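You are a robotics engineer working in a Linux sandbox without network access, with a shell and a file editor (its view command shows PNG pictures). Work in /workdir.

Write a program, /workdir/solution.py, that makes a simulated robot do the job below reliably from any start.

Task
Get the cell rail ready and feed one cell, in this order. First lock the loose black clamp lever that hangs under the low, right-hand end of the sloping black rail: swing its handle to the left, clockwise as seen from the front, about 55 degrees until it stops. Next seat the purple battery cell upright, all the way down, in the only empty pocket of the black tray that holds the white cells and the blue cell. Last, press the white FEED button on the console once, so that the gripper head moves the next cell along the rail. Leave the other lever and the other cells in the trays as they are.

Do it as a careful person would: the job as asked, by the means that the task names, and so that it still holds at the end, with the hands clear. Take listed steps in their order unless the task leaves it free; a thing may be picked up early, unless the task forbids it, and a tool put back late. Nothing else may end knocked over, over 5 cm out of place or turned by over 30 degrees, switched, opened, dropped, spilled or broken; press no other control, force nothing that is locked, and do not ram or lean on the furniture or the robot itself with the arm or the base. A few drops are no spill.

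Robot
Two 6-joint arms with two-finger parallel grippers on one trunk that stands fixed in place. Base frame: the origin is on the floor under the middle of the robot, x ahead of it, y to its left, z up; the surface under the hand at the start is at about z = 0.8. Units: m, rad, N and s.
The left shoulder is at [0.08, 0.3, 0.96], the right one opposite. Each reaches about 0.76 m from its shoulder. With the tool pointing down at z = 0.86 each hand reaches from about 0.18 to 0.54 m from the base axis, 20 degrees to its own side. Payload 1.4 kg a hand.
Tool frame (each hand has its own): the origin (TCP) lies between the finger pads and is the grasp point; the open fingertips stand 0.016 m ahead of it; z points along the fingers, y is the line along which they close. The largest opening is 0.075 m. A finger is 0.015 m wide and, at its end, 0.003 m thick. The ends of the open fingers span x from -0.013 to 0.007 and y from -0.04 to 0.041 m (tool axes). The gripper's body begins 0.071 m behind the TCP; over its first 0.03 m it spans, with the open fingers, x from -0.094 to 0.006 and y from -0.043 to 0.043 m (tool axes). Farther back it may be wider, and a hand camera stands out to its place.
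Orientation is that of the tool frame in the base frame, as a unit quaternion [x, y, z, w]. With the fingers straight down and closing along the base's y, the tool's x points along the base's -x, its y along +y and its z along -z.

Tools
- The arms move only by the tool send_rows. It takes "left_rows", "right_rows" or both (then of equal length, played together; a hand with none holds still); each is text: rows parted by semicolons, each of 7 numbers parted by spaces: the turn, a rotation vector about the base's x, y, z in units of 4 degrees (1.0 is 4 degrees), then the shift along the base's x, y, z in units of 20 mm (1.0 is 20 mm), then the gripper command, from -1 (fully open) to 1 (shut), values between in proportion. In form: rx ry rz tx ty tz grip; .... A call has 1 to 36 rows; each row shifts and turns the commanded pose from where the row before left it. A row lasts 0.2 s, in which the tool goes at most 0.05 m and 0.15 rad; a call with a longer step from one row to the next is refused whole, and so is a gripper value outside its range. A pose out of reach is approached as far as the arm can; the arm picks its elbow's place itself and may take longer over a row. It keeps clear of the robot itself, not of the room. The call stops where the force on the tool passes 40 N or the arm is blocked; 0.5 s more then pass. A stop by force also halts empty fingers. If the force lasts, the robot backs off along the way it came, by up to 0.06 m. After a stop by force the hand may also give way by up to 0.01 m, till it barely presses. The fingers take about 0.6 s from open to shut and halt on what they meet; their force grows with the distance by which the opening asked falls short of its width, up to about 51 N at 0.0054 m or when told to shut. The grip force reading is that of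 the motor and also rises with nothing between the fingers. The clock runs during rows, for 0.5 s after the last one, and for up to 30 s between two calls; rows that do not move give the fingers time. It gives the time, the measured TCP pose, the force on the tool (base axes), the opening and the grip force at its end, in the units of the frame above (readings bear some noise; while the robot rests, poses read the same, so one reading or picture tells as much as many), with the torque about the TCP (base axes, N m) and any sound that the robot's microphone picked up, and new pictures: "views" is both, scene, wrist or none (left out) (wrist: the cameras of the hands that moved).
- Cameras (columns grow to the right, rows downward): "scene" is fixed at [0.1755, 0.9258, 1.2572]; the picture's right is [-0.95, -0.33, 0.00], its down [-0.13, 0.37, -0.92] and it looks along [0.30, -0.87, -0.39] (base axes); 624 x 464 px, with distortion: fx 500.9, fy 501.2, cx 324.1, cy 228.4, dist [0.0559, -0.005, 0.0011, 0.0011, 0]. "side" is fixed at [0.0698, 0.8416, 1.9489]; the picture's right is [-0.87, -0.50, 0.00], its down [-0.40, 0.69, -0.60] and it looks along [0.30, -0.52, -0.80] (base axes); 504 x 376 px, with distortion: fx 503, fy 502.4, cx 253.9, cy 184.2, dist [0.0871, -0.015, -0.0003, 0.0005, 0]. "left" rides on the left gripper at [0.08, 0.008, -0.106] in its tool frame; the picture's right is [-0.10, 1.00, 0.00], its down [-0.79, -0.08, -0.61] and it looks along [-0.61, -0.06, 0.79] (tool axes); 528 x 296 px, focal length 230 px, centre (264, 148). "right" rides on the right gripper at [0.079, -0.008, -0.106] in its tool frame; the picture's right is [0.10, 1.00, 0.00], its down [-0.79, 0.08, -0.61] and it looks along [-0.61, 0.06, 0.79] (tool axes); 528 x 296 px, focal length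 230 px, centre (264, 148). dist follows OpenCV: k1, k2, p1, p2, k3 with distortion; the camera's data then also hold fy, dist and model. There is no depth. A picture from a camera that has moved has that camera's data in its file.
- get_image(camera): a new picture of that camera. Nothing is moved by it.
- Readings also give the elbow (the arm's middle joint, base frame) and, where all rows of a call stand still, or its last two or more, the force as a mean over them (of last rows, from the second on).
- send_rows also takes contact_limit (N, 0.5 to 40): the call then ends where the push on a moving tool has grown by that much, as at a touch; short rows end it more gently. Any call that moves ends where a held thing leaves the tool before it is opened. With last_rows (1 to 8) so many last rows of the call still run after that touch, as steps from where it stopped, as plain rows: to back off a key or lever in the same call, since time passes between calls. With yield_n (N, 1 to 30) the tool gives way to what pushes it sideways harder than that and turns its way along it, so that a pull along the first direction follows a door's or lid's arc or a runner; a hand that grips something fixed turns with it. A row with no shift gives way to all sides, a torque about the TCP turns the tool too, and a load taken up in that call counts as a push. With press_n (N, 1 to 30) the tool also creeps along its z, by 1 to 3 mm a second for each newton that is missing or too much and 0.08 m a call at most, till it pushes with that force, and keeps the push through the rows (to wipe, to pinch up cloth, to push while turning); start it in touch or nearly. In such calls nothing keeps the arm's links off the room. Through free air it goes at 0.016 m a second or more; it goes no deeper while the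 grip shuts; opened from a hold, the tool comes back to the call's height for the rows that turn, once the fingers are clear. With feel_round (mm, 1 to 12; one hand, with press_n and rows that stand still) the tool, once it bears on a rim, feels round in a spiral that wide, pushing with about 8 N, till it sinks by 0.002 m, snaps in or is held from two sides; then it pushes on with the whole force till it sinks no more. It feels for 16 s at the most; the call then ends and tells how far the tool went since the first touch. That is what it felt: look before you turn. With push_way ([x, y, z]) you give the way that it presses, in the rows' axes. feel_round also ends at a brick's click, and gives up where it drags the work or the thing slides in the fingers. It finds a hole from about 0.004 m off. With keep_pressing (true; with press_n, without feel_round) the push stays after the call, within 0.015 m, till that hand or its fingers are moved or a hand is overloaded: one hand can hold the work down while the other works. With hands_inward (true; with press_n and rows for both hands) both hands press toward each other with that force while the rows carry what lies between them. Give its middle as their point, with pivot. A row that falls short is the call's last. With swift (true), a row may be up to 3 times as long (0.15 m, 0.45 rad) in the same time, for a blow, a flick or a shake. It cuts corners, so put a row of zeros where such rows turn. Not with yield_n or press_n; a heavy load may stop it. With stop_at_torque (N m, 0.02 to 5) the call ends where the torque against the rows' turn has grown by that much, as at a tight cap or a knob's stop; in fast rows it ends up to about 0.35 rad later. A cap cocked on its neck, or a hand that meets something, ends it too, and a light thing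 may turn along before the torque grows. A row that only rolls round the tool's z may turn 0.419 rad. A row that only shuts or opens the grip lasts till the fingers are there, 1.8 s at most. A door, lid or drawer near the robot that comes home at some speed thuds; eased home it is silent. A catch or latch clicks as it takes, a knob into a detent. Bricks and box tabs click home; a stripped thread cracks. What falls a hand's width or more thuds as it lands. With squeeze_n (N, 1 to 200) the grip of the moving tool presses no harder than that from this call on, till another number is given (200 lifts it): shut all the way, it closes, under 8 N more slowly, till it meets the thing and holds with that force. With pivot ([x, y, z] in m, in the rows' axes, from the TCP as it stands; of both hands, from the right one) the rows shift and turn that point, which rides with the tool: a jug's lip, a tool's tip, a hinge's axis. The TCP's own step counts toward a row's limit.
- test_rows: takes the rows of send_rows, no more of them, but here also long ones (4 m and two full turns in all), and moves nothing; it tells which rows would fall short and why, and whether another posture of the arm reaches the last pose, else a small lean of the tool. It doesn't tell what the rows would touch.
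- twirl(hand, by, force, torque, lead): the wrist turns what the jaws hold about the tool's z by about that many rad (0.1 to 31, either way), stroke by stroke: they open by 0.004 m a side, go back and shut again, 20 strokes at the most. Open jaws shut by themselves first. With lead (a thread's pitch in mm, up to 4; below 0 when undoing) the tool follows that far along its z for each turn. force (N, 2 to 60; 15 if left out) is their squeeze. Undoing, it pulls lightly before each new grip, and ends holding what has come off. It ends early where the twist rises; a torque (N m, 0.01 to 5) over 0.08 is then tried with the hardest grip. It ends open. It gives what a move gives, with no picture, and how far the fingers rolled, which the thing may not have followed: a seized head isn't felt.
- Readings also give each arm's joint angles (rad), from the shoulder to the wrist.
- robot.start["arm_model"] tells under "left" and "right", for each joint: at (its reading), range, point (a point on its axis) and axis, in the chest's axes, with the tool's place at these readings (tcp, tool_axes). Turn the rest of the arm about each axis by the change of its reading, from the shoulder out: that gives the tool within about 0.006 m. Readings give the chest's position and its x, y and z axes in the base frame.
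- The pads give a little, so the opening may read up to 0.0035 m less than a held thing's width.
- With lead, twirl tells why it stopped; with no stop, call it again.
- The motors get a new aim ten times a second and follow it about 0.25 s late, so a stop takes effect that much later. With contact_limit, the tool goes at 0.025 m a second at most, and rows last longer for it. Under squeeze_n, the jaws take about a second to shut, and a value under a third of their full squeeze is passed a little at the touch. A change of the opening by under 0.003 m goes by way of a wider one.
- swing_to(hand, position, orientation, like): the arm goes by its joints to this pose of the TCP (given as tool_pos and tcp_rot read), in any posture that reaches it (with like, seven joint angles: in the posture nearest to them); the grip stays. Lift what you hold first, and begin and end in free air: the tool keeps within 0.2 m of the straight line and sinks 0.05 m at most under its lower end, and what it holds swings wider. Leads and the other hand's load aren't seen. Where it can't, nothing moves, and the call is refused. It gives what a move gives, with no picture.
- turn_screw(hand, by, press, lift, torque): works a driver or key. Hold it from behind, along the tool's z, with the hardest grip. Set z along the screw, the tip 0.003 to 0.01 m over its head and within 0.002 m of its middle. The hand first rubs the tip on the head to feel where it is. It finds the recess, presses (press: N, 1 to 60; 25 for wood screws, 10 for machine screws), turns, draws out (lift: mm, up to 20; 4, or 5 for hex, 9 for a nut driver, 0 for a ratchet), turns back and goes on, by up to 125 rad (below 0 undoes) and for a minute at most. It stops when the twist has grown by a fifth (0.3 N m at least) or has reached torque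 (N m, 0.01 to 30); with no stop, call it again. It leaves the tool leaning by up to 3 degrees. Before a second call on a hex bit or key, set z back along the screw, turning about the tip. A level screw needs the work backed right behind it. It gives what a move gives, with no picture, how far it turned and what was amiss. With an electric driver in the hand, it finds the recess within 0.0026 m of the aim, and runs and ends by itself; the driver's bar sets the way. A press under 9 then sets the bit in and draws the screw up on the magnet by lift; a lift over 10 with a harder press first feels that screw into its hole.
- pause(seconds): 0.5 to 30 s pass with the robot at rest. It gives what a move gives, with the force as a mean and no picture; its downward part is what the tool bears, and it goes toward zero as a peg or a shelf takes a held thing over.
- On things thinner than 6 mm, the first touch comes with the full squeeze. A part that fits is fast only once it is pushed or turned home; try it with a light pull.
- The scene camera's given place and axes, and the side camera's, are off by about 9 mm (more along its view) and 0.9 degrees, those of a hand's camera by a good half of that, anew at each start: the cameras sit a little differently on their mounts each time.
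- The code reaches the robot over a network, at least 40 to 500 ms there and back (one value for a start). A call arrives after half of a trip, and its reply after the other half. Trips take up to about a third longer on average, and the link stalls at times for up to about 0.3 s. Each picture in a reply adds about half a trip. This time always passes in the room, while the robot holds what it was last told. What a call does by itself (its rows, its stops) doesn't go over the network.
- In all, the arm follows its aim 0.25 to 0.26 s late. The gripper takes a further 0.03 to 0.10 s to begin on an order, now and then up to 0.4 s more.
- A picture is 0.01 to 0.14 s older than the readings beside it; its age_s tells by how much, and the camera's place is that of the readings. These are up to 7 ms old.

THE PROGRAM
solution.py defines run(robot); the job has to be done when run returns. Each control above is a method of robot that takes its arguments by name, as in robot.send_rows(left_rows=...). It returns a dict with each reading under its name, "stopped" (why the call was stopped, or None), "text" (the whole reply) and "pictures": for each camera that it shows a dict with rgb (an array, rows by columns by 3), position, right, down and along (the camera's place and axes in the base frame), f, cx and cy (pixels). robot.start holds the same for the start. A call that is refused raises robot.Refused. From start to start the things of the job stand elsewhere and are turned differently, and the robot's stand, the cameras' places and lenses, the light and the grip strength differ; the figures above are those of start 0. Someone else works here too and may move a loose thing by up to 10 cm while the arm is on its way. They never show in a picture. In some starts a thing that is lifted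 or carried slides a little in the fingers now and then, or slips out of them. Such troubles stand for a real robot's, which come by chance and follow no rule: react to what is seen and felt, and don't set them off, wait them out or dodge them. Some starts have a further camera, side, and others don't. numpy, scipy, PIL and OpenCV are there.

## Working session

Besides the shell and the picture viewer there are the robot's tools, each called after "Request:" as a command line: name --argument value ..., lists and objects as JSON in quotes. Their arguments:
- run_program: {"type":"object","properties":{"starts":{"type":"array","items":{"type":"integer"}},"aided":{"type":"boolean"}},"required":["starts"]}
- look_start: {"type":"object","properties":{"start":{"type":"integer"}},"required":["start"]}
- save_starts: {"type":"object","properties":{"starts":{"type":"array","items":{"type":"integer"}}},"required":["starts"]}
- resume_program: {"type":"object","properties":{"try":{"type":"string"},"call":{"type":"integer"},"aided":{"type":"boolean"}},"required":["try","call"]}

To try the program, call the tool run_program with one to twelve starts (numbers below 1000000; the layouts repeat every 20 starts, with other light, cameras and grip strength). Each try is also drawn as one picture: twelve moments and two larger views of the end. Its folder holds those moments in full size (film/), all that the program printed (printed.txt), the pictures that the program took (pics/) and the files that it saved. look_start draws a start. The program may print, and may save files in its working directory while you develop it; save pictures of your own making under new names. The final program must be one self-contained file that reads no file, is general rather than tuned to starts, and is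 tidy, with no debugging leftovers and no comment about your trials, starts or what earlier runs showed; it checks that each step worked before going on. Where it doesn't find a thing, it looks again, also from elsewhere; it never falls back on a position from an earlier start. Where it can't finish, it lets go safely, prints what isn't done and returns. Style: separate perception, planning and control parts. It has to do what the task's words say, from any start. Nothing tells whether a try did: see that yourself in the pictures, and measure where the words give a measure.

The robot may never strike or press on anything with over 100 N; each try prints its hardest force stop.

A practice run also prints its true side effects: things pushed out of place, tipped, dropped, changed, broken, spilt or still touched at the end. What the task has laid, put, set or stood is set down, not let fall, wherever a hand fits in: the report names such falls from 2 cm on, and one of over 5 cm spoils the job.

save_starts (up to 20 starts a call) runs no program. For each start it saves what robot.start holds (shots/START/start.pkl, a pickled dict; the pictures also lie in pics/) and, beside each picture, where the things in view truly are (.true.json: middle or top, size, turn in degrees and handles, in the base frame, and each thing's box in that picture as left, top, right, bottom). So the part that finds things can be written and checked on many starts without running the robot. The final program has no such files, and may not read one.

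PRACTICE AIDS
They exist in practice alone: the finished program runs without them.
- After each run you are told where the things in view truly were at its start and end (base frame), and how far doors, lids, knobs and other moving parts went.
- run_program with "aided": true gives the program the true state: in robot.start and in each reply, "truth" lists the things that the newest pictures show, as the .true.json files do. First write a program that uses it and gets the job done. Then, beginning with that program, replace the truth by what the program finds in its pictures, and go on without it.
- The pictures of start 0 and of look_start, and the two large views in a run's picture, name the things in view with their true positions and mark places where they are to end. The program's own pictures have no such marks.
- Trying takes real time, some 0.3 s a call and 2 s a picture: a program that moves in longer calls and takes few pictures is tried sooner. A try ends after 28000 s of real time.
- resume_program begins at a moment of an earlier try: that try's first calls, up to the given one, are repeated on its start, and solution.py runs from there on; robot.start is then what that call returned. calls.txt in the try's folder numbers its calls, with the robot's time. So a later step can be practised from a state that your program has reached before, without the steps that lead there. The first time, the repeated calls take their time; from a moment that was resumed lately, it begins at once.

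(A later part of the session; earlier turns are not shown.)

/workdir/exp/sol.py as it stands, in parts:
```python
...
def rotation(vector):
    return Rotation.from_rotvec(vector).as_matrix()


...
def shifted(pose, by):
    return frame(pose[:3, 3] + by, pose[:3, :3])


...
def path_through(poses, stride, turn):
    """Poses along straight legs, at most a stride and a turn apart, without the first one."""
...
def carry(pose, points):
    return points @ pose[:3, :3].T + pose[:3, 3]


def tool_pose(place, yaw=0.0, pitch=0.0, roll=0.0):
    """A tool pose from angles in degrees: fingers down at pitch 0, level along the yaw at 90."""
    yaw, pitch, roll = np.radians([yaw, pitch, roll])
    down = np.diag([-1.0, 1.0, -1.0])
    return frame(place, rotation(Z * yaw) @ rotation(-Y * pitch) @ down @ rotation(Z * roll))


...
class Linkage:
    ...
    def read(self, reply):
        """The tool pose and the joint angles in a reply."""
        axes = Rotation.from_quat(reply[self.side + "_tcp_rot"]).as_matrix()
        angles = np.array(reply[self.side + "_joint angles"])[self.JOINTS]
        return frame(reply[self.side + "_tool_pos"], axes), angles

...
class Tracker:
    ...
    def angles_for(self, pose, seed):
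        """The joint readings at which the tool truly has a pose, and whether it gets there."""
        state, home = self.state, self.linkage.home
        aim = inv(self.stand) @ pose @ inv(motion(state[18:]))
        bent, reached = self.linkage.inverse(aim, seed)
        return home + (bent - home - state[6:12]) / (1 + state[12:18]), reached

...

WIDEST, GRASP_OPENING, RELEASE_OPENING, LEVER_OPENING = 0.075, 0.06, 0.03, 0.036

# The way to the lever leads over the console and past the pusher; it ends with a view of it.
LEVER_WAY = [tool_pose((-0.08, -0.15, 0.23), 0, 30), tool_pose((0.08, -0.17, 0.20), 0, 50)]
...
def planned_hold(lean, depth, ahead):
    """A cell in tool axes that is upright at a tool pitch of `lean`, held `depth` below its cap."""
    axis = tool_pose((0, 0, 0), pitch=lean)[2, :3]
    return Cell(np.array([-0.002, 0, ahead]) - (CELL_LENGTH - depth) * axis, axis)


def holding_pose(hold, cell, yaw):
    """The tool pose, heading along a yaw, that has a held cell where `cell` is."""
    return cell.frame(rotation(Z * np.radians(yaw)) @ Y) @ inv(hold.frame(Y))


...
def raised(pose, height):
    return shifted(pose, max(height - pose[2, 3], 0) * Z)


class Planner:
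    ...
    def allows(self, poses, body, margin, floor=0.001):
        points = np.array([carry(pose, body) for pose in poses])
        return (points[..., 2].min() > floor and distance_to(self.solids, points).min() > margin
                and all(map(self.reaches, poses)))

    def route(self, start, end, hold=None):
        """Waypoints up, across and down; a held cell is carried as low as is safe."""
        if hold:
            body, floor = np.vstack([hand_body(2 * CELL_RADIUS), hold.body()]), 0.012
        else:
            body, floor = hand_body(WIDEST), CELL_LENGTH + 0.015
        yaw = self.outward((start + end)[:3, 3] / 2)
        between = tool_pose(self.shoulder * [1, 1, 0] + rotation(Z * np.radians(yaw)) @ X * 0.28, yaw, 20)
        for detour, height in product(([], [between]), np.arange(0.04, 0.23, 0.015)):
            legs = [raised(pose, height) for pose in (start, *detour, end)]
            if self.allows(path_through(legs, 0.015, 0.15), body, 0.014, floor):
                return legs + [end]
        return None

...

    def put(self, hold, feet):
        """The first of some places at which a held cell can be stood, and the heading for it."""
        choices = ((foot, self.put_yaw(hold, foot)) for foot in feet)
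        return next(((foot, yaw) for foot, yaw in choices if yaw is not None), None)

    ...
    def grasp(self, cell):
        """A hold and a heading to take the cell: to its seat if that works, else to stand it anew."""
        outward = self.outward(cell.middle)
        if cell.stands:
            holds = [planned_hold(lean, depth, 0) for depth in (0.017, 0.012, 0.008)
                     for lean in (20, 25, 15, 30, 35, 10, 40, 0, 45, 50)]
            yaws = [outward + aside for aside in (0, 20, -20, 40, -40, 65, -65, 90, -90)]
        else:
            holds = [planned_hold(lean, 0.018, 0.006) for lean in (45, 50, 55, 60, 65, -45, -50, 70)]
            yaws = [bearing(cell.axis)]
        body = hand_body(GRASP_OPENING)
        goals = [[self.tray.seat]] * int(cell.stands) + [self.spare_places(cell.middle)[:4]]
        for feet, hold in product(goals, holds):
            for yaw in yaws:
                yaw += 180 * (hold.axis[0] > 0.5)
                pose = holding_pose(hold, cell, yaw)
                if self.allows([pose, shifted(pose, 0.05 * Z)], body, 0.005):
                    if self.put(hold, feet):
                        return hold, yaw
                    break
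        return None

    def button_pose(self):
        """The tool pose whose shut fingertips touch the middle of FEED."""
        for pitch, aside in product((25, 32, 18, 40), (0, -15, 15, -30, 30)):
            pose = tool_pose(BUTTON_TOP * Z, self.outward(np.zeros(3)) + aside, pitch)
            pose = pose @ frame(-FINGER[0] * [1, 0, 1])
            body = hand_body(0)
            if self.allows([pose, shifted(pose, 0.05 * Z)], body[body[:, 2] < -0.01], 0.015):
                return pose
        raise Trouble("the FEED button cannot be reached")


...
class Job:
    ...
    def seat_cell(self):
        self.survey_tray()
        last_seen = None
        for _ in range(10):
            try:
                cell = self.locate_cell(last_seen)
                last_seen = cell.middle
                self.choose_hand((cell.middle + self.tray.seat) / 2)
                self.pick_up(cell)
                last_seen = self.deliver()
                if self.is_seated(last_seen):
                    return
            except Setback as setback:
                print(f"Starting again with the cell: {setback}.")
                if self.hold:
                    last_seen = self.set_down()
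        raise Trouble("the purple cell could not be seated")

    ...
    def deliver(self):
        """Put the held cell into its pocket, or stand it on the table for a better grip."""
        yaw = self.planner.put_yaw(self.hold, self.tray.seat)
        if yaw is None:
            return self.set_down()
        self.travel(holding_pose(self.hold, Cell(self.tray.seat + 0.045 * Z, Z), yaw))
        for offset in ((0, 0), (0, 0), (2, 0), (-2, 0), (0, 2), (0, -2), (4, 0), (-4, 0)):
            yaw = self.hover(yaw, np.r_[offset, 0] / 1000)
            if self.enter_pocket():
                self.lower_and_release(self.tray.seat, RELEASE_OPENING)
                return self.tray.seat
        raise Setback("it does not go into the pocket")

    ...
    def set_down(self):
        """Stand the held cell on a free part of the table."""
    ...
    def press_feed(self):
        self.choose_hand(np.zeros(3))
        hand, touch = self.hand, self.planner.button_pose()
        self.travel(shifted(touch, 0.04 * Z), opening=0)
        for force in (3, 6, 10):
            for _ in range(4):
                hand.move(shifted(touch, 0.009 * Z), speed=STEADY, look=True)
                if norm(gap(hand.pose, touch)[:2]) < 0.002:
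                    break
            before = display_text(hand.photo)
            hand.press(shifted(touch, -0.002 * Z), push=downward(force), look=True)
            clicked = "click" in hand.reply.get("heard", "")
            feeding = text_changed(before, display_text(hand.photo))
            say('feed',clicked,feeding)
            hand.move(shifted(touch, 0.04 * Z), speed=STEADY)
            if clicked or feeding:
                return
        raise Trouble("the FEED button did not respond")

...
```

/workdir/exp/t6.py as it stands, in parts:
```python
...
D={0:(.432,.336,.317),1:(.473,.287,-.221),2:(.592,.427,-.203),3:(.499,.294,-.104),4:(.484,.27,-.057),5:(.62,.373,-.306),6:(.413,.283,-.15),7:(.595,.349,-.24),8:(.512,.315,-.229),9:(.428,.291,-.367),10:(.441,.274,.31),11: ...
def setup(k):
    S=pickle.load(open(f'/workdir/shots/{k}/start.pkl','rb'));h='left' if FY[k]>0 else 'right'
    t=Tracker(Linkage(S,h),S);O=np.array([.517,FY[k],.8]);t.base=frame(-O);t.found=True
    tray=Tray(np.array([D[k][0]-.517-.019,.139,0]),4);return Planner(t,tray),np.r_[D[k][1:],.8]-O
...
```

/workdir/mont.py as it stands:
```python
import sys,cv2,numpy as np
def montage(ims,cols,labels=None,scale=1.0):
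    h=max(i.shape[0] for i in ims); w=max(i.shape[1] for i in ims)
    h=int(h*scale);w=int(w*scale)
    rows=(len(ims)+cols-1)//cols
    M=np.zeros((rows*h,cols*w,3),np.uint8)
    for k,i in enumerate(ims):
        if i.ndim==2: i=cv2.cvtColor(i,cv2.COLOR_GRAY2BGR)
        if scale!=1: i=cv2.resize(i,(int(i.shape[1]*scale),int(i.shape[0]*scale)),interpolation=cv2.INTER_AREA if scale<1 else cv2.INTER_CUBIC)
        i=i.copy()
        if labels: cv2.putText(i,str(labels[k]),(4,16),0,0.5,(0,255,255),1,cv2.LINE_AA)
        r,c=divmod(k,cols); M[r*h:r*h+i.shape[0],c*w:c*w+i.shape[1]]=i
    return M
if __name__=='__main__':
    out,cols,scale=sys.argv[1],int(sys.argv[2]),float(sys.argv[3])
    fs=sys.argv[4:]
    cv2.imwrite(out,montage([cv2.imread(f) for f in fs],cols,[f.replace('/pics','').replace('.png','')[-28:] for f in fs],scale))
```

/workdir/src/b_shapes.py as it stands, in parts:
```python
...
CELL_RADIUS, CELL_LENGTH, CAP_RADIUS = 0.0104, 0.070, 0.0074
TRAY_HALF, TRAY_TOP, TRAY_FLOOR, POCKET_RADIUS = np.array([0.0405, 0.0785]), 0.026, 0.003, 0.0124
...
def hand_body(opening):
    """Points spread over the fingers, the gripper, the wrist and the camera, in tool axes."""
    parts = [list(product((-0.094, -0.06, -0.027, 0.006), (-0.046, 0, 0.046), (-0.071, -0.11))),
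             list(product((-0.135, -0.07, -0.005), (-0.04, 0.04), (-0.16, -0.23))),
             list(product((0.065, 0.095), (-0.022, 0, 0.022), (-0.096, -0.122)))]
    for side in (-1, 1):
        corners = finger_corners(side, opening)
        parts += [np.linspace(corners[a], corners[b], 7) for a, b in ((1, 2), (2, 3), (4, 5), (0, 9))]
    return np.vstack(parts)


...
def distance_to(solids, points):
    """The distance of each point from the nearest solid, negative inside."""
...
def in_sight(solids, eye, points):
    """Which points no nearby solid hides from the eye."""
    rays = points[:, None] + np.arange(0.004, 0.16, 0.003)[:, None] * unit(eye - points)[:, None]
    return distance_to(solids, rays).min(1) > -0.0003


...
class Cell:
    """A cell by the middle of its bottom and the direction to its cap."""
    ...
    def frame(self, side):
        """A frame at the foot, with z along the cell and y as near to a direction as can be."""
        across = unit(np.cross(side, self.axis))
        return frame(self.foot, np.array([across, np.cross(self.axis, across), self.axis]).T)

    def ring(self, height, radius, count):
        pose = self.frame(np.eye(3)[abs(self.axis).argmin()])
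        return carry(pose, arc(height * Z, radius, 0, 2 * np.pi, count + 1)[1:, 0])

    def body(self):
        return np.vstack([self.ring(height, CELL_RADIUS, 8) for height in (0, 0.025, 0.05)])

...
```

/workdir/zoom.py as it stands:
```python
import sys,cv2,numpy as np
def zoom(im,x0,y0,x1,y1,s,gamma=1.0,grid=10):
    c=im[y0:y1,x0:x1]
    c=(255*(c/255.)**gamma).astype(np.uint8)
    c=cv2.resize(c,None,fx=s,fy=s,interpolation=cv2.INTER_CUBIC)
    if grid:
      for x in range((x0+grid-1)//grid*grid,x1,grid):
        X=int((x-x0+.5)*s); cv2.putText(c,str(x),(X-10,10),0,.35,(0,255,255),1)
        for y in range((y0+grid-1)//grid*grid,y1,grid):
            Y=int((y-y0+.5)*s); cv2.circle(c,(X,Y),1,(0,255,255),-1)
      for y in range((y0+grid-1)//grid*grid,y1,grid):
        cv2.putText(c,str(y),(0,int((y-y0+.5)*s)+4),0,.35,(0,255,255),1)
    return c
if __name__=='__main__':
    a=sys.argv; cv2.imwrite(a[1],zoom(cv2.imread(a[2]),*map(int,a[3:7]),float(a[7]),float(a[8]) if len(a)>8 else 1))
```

```bash
cd /workdir/exp && python3 - <<'P'
from t6 import *
P,c=setup(13);body=hand_body(RELEASE_OPENING);goal=Cell(P.tray.seat,Z);L=P.tracker.linkage
for l,d in((40,.012),(44,.012),(48,.012),(48,.008),(52,.012),(52,.008),(56,.01)):
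    s=f'{l} {d}: '
    for yaw in(-4,4,8,12,20,28,36,44):
        p=holding_pose(planned_hold(l,d,0),goal,yaw);D=distance_to(P.solids,carry(p,body))
        q=[P.tracker.angles_for(shifted(p,h*Z),L.home) for h in(0,.09)]
        s+=f'| {yaw}: J3 '+'/'.join('%.2f'%(a[2] if ok else 0) for a,ok in q)+' f%.0f b%.0f '%(D[body[:,2]>-.06].min()*1e3,D[body[:,2]<-.06].min()*1e3)
    print(s)
P
cd .. && python3 - <<'P'
import cv2,sys
from zoom import zoom
from mont import montage
import glob
print(sorted(glob.glob('runs/008_start1/film/*')))
a=cv2.imread('shots/0/pics/000_scene.png')
cv2.imwrite('v/a.png',montage([zoom(a,190,90,410,300,3.5,.7,0),cv2.imread('runs/008_start1/film.png')[:735,:900]],2))
P
```

```text
40 0.012: | -4: J3 0.00/0.00 f7 b37 | 4: J3 0.00/0.00 f6 b27 | 8: J3 0.00/0.00 f7 b21 | 12: J3 0.00/0.00 f7 b18 | 20: J3 0.33/0.00 f7 b9 | 28: J3 0.40/0.00 f4 b9 | 36: J3 0.33/0.00 f0 b9 | 44: J3 0.00/0.00 f-1 b9 
44 0.012: | -4: J3 0.00/0.00 f6 b34 | 4: J3 0.54/0.00 f5 b22 | 8: J3 0.62/0.00 f5 b14 | 12: J3 0.68/0.00 f6 b9 | 20: J3 0.75/0.00 f5 b2 | 28: J3 0.77/0.00 f4 b-0 | 36: J3 0.75/0.00 f-1 b-0 | 44: J3 0.68/0.00 f-2 b-0 
48 0.012: | -4: J3 0.63/0.00 f4 b31 | 4: J3 0.80/0.00 f4 b21 | 8: J3 0.85/0.00 f4 b11 | 12: J3 0.89/0.43 f5 b2 | 20: J3 0.95/0.56 f3 b-1 | 28: J3 0.96/0.60 f2 b-10 | 36: J3 0.95/0.56 f-2 b-10 | 44: J3 0.89/0.43 f-3 b-10 
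48 0.008: | -4: J3 0.61/0.00 f6 b35 | 4: J3 0.79/0.00 f6 b21 | 8: J3 0.84/0.00 f6 b12 | 12: J3 0.88/0.36 f7 b4 | 20: J3 0.94/0.53 f7 b2 | 28: J3 0.95/0.56 f3 b-6 | 36: J3 0.94/0.53 f1 b-6 | 44: J3 0.88/0.36 f-2 b-6 
52 0.012: | -4: J3 0.84/0.00 f2 b28 | 4: J3 0.97/0.64 f2 b20 | 8: J3 1.01/0.71 f2 b10 | 12: J3 1.05/0.77 f4 b2 | 20: J3 1.10/0.83 f1 b-10 | 28: J3 1.11/0.86 f1 b-10 | 36: J3 1.10/0.84 f-2 b-11 | 44: J3 1.05/0.77 f-5 b-10 
52 0.008: | -4: J3 0.83/0.00 f4 b32 | 4: J3 0.96/0.61 f4 b21 | 8: J3 1.01/0.69 f5 b11 | 12: J3 1.04/0.75 f6 b2 | 20: J3 1.09/0.82 f5 b-6 | 28: J3 1.10/0.84 f3 b-10 | 36: J3 1.09/0.82 f-1 b-11 | 44: J3 1.04/0.75 f-2 b-9 
56 0.01: | -4: J3 0.98/0.68 f2 b27 | 4: J3 1.10/0.85 f2 b19 | 8: J3 1.14/0.91 f2 b9 | 12: J3 1.17/0.95 f3 b-2 | 20: J3 1.21/1.01 f2 b-14 | 28: J3 1.23/1.02 f2 b-18 | 36: J3 1.21/1.01 f-2 b-18 | 44: J3 1.17/0.95 f-4 b-18 
['runs/008_start1/film/00_0s.png', 'runs/008_start1/film/01_6s.png', 'runs/008_start1/film/02_13s.png', 'runs/008_start1/film/03_19s.png', 'runs/008_start1/film/04_24s.png', 'runs/008_start1/film/05_31s.png', 'runs/008_start1/film/06_31s.png', 'runs/008_start1/film/07_38s.png', 'runs/008_start1/film/08_44s.png', 'runs/008_start1/film/09_50s.png', 'runs/008_start1/film/10_56s.png', 'runs/008_start1/film/11_56s.png']
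```

View /workdir/v/a.png

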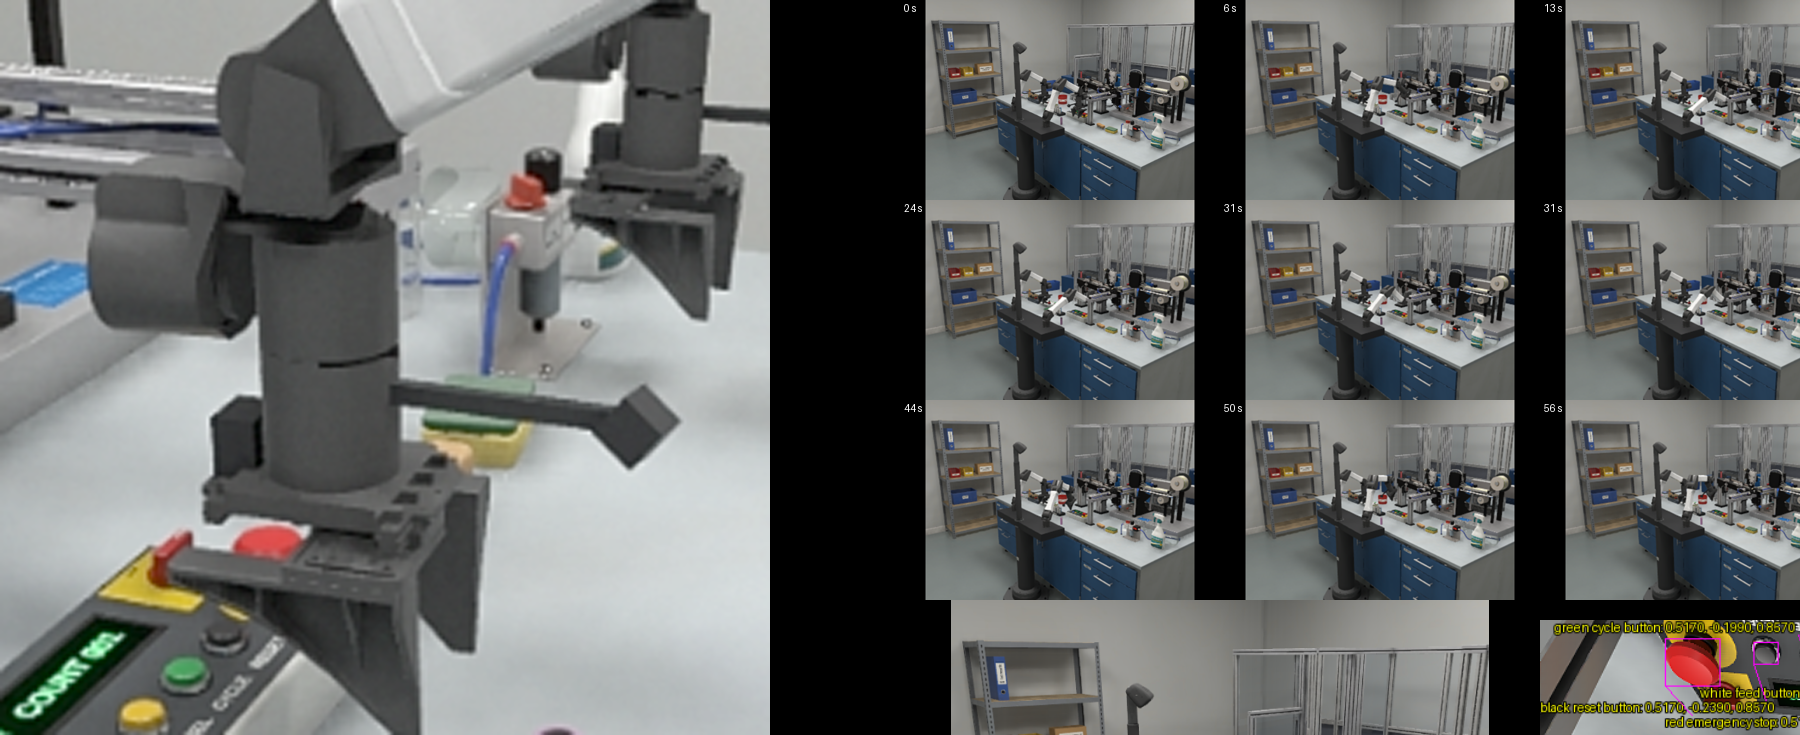

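```bash
cd /workdir && python3 - <<'P'
def sub(p,*pairs):
    s=open(p).read()
    for a,b in zip(pairs[::2],pairs[1::2]):
        assert s.count(a)==1,(p,a,s.count(a))
        s=s.replace(a,b)
    open(p,'w').write(s)
open('ed.py','w').write('''def sub(p,*pairs):
    p='/workdir/'+p;s=open(p).read()
    for a,b in zip(pairs[::2],pairs[1::2]):
        assert s.count(a)==1,(p,a,s.count(a))
        s=s.replace(a,b)
    open(p,'w').write(s)
def cut(p,a,b,new):
    p='/workdir/'+p;s=open(p).read();assert s.count(a)==1,(a,s.count(a));i=s.index(a);j=s.index(b,i) if b else len(s)
    open(p,'w').write(s[:i]+new+s[j:])
''')
from ed import *
sub('src/b_shapes.py','''             list(product((0.065, 0.095), (-0.022, 0, 0.022), (-0.096, -0.122)))]''','''             [(x, y, z) for x, z in ((0.07, -0.113), (0.09, -0.098), (0.105, -0.118), (0.085, -0.133))
              for y in (-0.023, 0, 0.023)]]''')
cut('src/e_planning.py','        for detour, height in product(','    def put(self','''        for detour, height, tilt in product(([], [between]), np.arange(0.04, 0.23, 0.015), (0, 0.14)):
            legs = [raised(pose, height) @ frame(axes=rotation(-tilt * Y))
                    for pose in (start, *detour, end)]
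            if self.allows(legs[:1] + path_through(legs, 0.015, 0.15), body, 0.014, floor):
                return legs + [end]
        return None

    def view(self, place, yaw, slant, distance):
        """A tool pose whose camera sees a place along a yaw, at a slant from straight down."""
        options = []
        for back, aside, pitch in product(range(3), range(-100, 101, 20), range(-20, 56, 5)):
            sight = tool_pose((0, 0, 0), yaw, slant + 8 * back)[:3, 2] * distance * (1 + 0.15 * back)
            pose = tool_pose((0, 0, 0), self.outward(place) + aside, pitch)
            camera = pose @ self.tracker.mount
            right, down, ahead = sight @ camera[:3, :3]
            if abs(right) < 0.9 * ahead and -0.5 * ahead < down < -0.2 * ahead:
                cost = np.hypot(right / ahead / 2, down / ahead + 0.35) + abs(aside) / 200 + back / 4
                options.append((cost, shifted(pose, place - sight - camera[:3, 3])))
        poses = (pose for _, pose in sorted(options, key=lambda option: option[0])[:60])
        return next((p for p in poses if self.allows([p], hand_body(WIDEST), 0.02, 0.04)), None)

    def put_yaw(self, hold, foot):
        """The best heading at which a held cell can be stood at a place, and let go."""
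        goal, outward, body = Cell(foot, Z), self.outward(foot), hand_body(RELEASE_OPENING)
        options = []
        for aside in range(-92, 93, 4):
            pose = holding_pose(hold, goal, outward + aside)
            room = distance_to(self.solids, carry(pose, body[body[:, 2] < -0.06])).min()
            eye = (pose @ self.tracker.mount)[:3, 3] + TRAY_TOP * Z
            shown = in_sight(self.solids, eye, goal.ring(TRAY_TOP, CELL_RADIUS, 8)).mean()
            if room > 0.01:
                options.append((abs(aside) - 60 * shown - 2500 * min(room, 0.02), aside, pose))
        for _, aside, pose in sorted(options):
            if self.allows([pose, shifted(pose, LIFT)], body, 0.003, 0.006):
                return outward + aside
        return None

''')
sub('src/e_planning.py','(20, 25, 15, 30, 35, 10, 40, 0, 45, 50)','(20, 25, 15, 30, 35, 10, 40, 44, 48, 52, 0)',
 'shifted(pose, 0.05 * Z)], body, 0.005','shifted(pose, LIFT)], body, 0.005','shifted(pose, 0.05 * Z)], body[','shifted(pose, LIFT)], body[',
 '0.03, 0.036\n','0.03, 0.036\nLIFT = 0.04 * Z     # from where the hand works to where its routes begin and end\n')
s=open('src/g_job.py').read()
s=s.replace('0.05 * Z','LIFT').replace('0.045 * Z','LIFT').replace('shifted(touch, 0.04 * Z)','shifted(touch, LIFT)')
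s=s.replace('last_seen = self.deliver()','last_seen = self.deliver() if cell.stands else self.set_down()')
open('src/g_job.py','w').write(s)
P
./build.sh solution.py exp/log.py && ./build.sh exp/sol.py exp/log.py && cd exp && python3 t6.py | cut -c1-150
```

```text
0 lean 20 depth 17 yaw 4 put 33 out 29 route [21, 49, 48] 111111111 1111111111111111110000000 111 2.7s
1 lean 20 depth 17 yaw 19 put 36 out 36 route [93, 93, 48] 111110111 1111111101111111110100000 111 3.4s
2 lean 40 depth 17 yaw 15 put 22 out 30 route [94, 94, 48] 111110111 1111111101111111110100000 111 4.1s
3 lean 20 depth 17 yaw 40 put 25 out 25 route [93, 93, 48] 111111111 1111111111111111110000000 111 2.6s
4 lean 20 depth 17 yaw 49 put 36 out 36 route [93, 93, 48] 111110111 1111111101111111110100000 111 3.4s
5 lean 35 depth 17 yaw -1 put 28 out 20 route [94, 94, 48] 111111111 1111111111111111110000000 111 3.1s
6 lean 20 depth 17 yaw 34 put 30 out 30 route [93, 93, 48] 111111111 1111111111111111110000000 111 2.5s
7 lean 30 depth 17 yaw 12 put 25 out 21 route [94, 94, 48] 111111111 1111111111111111110000000 111 3.1s
8 lean 20 depth 17 yaw 16 put 24 out 24 route [93, 93, 48] 111111111 1111111111111111110000000 111 2.7s
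9 lean 20 depth 17 yaw -16 put 27 out 23 route [33, 49, 48] 111111111 1111111111111111110000000 111 2.6s
10 lean 20 depth 17 yaw 3 put 32 out 28 route [93, 93, 48] 111111111 1111111111111111110000000 111 2.6s
11 lean 20 depth 17 yaw 43 put 35 out 35 route [93, 93, 48] 111110111 1111111101111111110100000 111 3.2s
12 lean 55 depth 14 yaw 25 put 70 out 30 route None 111111111 1111111111111111110000000 111 2.7s
13 lean 48 depth 12 yaw 33 put 4 out 28 route [89, 89, 48] 111110111 1111111101111111110100000 111 5.0s
14 lean 40 depth 17 yaw 26 put 22 out 30 route [94, 94, 48] 111110111 1111111101111111010100000 111 4.2s
15 lean 40 depth 17 yaw -0 put 11 out 19 route [94, 94, 48] 111111111 1111111111111111110000000 111 3.2s
16 lean 35 depth 17 yaw 26 put 28 out 20 route [94, 94, 48] 111111111 1111111111111111110000000 111 3.0s
17 lean 20 depth 17 yaw 19 put 37 out 37 route [93, 93, 48] 111110111 1111111101111111110100000 111 3.3s
18 lean 30 depth 17 yaw -3 put 33 out 21 route [94, 94, 48] 111111111 1111111111111111110000000 111 3.0s
19 lean 20 depth 17 yaw 33 put 36 out 36 route [93, 93, 48] 111110111 1111111101111111110100000 111 3.3s
```

Request:
run_program --starts '[4,12,33]' --aided true

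```text
start 4: the program ran to its end; ended at 123 s after 44 calls; force stops 0; side effects: none; picture: runs/009_start4/film.png
truly, at the start (base frame, m): right black clamp lever middle [0.801, -0.283, 0.982], turned to 55.0 degrees (shut 0.0, open 55.0); purple returned cell middle [0.27, -0.057, 0.835], turned 29.0 degrees; black infeed tray pocket eight top [0.484, 0.003, 0.803], turned -90.0 degrees; white feed button middle [0.517, -0.079, 0.857], slid to -0.0 (shut 0.0, open 0.003); red emergency stop middle [0.517, -0.292, 0.877], slid to 0.0 (shut 0.0, open 0.006); red tester probe middle [0.522, 0.33, 0.856], slid to 0.0 (shut 0.0, open 0.013); black reset button middle [0.517, -0.239, 0.857], slid to -0.0 (shut 0.0, open 0.003); green finished tray middle [0.482, 0.21, 0.813], turned -90.0 degrees; labelled cell middle [0.501, 0.191, 0.838], turned -161.0 degrees; green cycle button middle [0.517, -0.199, 0.857], slid to -0.0 (shut 0.0, open 0.003); labelled cell middle [0.539, 0.229, 0.838], turned -27.0 degrees; red main switch middle [0.571, -0.292, 0.862], turned to 90.0 degrees (shut 0.0, open 90.0); labelled cell middle [0.539, 0.191, 0.838], turned -136.0 degrees; yellow label button middle [0.517, -0.159, 0.857], slid to -0.0 (shut 0.0, open 0.003); new cell middle [0.446, 0.117, 0.838], turned -110.0 degrees; new cell middle [0.484, 0.117, 0.838], turned 129.0 degrees
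truly, at the end (base frame, m): right black clamp lever middle [0.801, -0.266, 0.979], turned to -0.0 degrees (shut 0.0, open 55.0); purple returned cell middle [0.27, -0.057, 0.835], turned 29.0 degrees; black infeed tray pocket eight top [0.484, 0.003, 0.803], turned -90.0 degrees; white feed button middle [0.517, -0.079, 0.857], slid to -0.0 (shut 0.0, open 0.003); red tester probe middle [0.522, 0.33, 0.856], slid to 0.0 (shut 0.0, open 0.013); green finished tray middle [0.482, 0.21, 0.813], turned -90.0 degrees; labelled cell middle [0.501, 0.191, 0.838], turned -161.0 degrees; labelled cell middle [0.539, 0.229, 0.838], turned -27.0 degrees; labelled cell middle [0.539, 0.191, 0.838], turned -136.0 degrees; new cell middle [0.446, 0.117, 0.838], turned -110.0 degrees; new cell middle [0.484, 0.117, 0.838], turned 129.0 degrees; red emergency stop middle [0.517, -0.292, 0.877], slid to 0.0 (shut 0.0, open 0.006); green test button middle [0.603, 0.322, 0.845], slid to -0.0 (shut 0.0, open 0.003); black reset button middle [0.517, -0.239, 0.857], slid to -0.0 (shut 0.0, open 0.003); new cell middle [0.446, 0.079, 0.838], turned 94.0 degrees; new cell middle [0.484, 0.079, 0.838], turned 46.0 degrees
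truly, parts that move: right black clamp lever turns from 0 (shut) to 55 (open) degrees: 55 at the start, -0 to 55 on the way, -0 at the end; white feed button slides from 0 (shut) to 3 (open) mm: -0 at the start, -0 to -0 on the way, -0 at the end; red emergency stop slides from 0 (shut) to 6 (open) mm: 0 at the start, 0 to 0 on the way, 0 at the end; red tester probe slides from 0 (shut) to 13 (open) mm: 0 at the start, 0 to 0 on the way, 0 at the end; black reset button slides from 0 (shut) to 3 (open) mm: -0 at the start, -0 to -0 on the way, -0 at the end; green cycle button slides from 0 (shut) to 3 (open) mm: -0 at the start, -0 to -0 on the way, -0 at the end; red main switch turns from 0 (shut) to 90 (open) degrees: 90 at the start, 89.5 to 90 on the way, 89.5 at the end; yellow label button slides from 0 (shut) to 3 (open) mm: -0 at the start, -0 to -0 on the way, -0 at the end
Done: lock the clamp lever.
Starting again with the cell: it is not where it was.
Starting again with the cell: it is not where it was.
Starting again with the cell: it is not where it was.
Starting again with the cell: it is not where it was.
Starting again with the cell: it is not where it was.
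Starting again with the cell: it is not where it was.
Starting again with the cell: it is not where it was.
Starting again with the cell: it is not where it was.
Starting again with the cell: it is not where it was.
Starting again with the cell: it is not where it was.
Not done: seat the purple cell, press FEED (the purple cell could not be seated).

start 12: the program ran to its end; ended at 496 s after 215 calls; force stops 0; side effects: none; picture: runs/009_start12/film.png
truly, at the start (base frame, m): right black clamp lever middle [0.801, -0.383, 0.982], turned to 55.0 degrees (shut 0.0, open 55.0); purple returned cell middle [0.275, -0.277, 0.811], turned -65.0 degrees; black infeed tray pocket eight top [0.411, -0.097, 0.803], turned -90.0 degrees; white feed button middle [0.517, -0.179, 0.857], slid to -0.0 (shut 0.0, open 0.003); green cycle button middle [0.517, -0.299, 0.857], slid to -0.0 (shut 0.0, open 0.003); yellow label button middle [0.517, -0.259, 0.857], slid to -0.0 (shut 0.0, open 0.003); black reset button middle [0.517, -0.339, 0.857], slid to -0.0 (shut 0.0, open 0.003); tester contact pin middle [0.522, 0.338, 0.854], slid to -0.0 (shut 0.0, open 0.004); blue push button middle [0.517, -0.219, 0.857], slid to -0.0 (shut 0.0, open 0.003); red tester probe middle [0.522, 0.23, 0.856], slid to 0.0 (shut 0.0, open 0.013); red emergency stop middle [0.517, -0.392, 0.877], slid to 0.0 (shut 0.0, open 0.006); labelled cell middle [0.466, 0.129, 0.838], turned -27.0 degrees; red main switch middle [0.571, -0.392, 0.862], turned to 90.0 degrees (shut 0.0, open 90.0); orange charge button middle [0.52, 0.452, 0.845], slid to -0.0 (shut 0.0, open 0.003); green finished tray middle [0.409, 0.11, 0.813], turned -90.0 degrees; new cell middle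 [0.373, -0.097, 0.838], turned -61.0 degrees
truly, at the end (base frame, m): right black clamp lever middle [0.801, -0.366, 0.979], turned to -0.0 degrees (shut 0.0, open 55.0); purple returned cell middle [0.418, -0.225, 0.811], turned -76.0 degrees; black infeed tray pocket eight top [0.411, -0.097, 0.803], turned -90.0 degrees; white feed button middle [0.517, -0.179, 0.857], slid to -0.0 (shut 0.0, open 0.003); tester contact pin middle [0.522, 0.338, 0.854], slid to -0.0 (shut 0.0, open 0.004); red tester probe middle [0.522, 0.23, 0.856], slid to 0.0 (shut 0.0, open 0.013); labelled cell middle [0.466, 0.129, 0.838], turned -27.0 degrees; orange charge button middle [0.52, 0.452, 0.845], slid to -0.0 (shut 0.0, open 0.003); green finished tray middle [0.409, 0.11, 0.813], turned -90.0 degrees; labelled cell middle [0.428, 0.091, 0.838], turned -161.0 degrees; green test button middle [0.603, 0.222, 0.845], slid to -0.0 (shut 0.0, open 0.003); labelled cell middle [0.466, 0.091, 0.838], turned -136.0 degrees; green cycle button middle [0.517, -0.299, 0.857], slid to -0.0 (shut 0.0, open 0.003); yellow label button middle [0.517, -0.259, 0.857], slid to -0.0 (shut 0.0, open 0.003); black reset button middle [0.517, -0.339, 0.857], slid to -0.0 (shut 0.0, open 0.003); red emergency stop middle [0.517, -0.392, 0.877], slid to 0.0 (shut 0.0, open 0.006)
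truly, parts that move: right black clamp lever turns from 0 (shut) to 55 (open) degrees: 55 at the start, -0 to 55 on the way, -0 at the end; white feed button slides from 0 (shut) to 3 (open) mm: -0 at the start, -0 to -0 on the way, -0 at the end; green cycle button slides from 0 (shut) to 3 (open) mm: -0 at the start, -0 to -0 on the way, -0 at the end; yellow label button slides from 0 (shut) to 3 (open) mm: -0 at the start, -0 to -0 on the way, -0 at the end; black reset button slides from 0 (shut) to 3 (open) mm: -0 at the start, -0 to -0 on the way, -0 at the end; tester contact pin slides from 0 (shut) to 4 (open) mm: -0 at the start, -0 to -0 on the way, -0 at the end; blue push button slides from 0 (shut) to 3 (open) mm: -0 at the start, -0 to -0 on the way, -0 at the end; red tester probe slides from 0 (shut) to 13 (open) mm: 0 at the start, 0 to 0 on the way, 0 at the end
Done: lock the clamp lever.
Starting again with the cell: it is not where it was.
Starting again with the cell: it is not where it was.
Starting again with the cell: it does not go into the pocket.
Starting again with the cell: it is not where it was.
Starting again with the cell: it is not where it was.
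Starting again with the cell: it does not go into the pocket.
Starting again with the cell: the hand cannot get at it.
Starting again with the cell: the hand cannot get at it.
Starting again with the cell: the hand cannot get at it.
Not done: seat the purple cell, press FEED (the purple cell could not be seated).

start 33: the program ran to its end; ended at 60 s after 27 calls; force stops 0; side effects: none; picture: runs/009_start33/film.png
truly, at the start (base frame, m): right black clamp lever middle [0.801, -0.283, 0.982], turned to 55.0 degrees (shut 0.0, open 55.0); purple returned cell middle [0.417, -0.066, 0.835], turned -25.0 degrees; white feed button middle [0.517, -0.079, 0.857], slid to -0.0 (shut 0.0, open 0.003); red emergency stop middle [0.517, -0.292, 0.877], slid to 0.0 (shut 0.0, open 0.006); red tester probe middle [0.522, 0.33, 0.856], slid to 0.0 (shut 0.0, open 0.013); black reset button middle [0.517, -0.239, 0.857], slid to -0.0 (shut 0.0, open 0.003); green cycle button middle [0.517, -0.199, 0.857], slid to -0.0 (shut 0.0, open 0.003); red main switch middle [0.571, -0.292, 0.862], turned to 90.0 degrees (shut 0.0, open 90.0); yellow label button middle [0.517, -0.159, 0.857], slid to -0.0 (shut 0.0, open 0.003); green test button middle [0.603, 0.322, 0.845], slid to -0.0 (shut 0.0, open 0.003); blue push button middle [0.517, -0.119, 0.857], slid to -0.0 (shut 0.0, open 0.003); green finished tray middle [0.627, 0.21, 0.813], turned -90.0 degrees; cleaning brush middle [0.52, -0.52, 0.817], turned -96.0 degrees; new cell middle [0.591, 0.117, 0.838], turned -110.0 degrees; labelled cell middle [0.646, 0.191, 0.838], turned -161.0 degrees; orange charge button middle [0.52, 0.552, 0.845], slid to -0.0 (shut 0.0, open 0.003)
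truly, at the end (base frame, m): right black clamp lever middle [0.801, -0.283, 0.982], turned to 55.0 degrees (shut 0.0, open 55.0); purple returned cell middle [0.417, -0.066, 0.835], turned -25.0 degrees; black infeed tray pocket eight top [0.629, 0.003, 0.803], turned -90.0 degrees; white feed button middle [0.517, -0.079, 0.857], slid to -0.0 (shut 0.0, open 0.003); red tester probe middle [0.522, 0.33, 0.856], slid to 0.0 (shut 0.0, open 0.013); green test button middle [0.603, 0.322, 0.845], slid to -0.0 (shut 0.0, open 0.003); red emergency stop middle [0.517, -0.292, 0.877], slid to 0.0 (shut 0.0, open 0.006); black reset button middle [0.517, -0.239, 0.857], slid to -0.0 (shut 0.0, open 0.003); green cycle button middle [0.517, -0.199, 0.857], slid to -0.0 (shut 0.0, open 0.003); green finished tray middle [0.627, 0.21, 0.813], turned -90.0 degrees; yellow label button middle [0.517, -0.159, 0.857], slid to -0.0 (shut 0.0, open 0.003); new cell middle [0.591, 0.117, 0.838], turned -110.0 degrees; red main switch middle [0.571, -0.292, 0.862], turned to 90.0 degrees (shut 0.0, open 90.0); labelled cell middle [0.646, 0.191, 0.838], turned -161.0 degrees; orange charge button middle [0.52, 0.552, 0.845], slid to -0.0 (shut 0.0, open 0.003); blue push button middle [0.517, -0.119, 0.857], slid to -0.0 (shut 0.0, open 0.003)
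truly, parts that move: right black clamp lever turns from 0 (shut) to 55 (open) degrees: 55 at the start, 55 to 55 on the way, 55 at the end; white feed button slides from 0 (shut) to 3 (open) mm: -0 at the start, -0 to -0 on the way, -0 at the end; red emergency stop slides from 0 (shut) to 6 (open) mm: 0 at the start, 0 to 0 on the way, 0 at the end; red tester probe slides from 0 (shut) to 13 (open) mm: 0 at the start, 0 to 0 on the way, 0 at the end; black reset button slides from 0 (shut) to 3 (open) mm: -0 at the start, -0 to -0 on the way, -0 at the end; green cycle button slides from 0 (shut) to 3 (open) mm: -0 at the start, -0 to -0 on the way, -0 at the end; red main switch turns from 0 (shut) to 90 (open) degrees: 90 at the start, 90 to 90 on the way, 90 at the end; yellow label button slides from 0 (shut) to 3 (open) mm: -0 at the start, -0 to -0 on the way, -0 at the end
Not done: lock the clamp lever, seat the purple cell, press FEED (the lever did not reach its stop).
```

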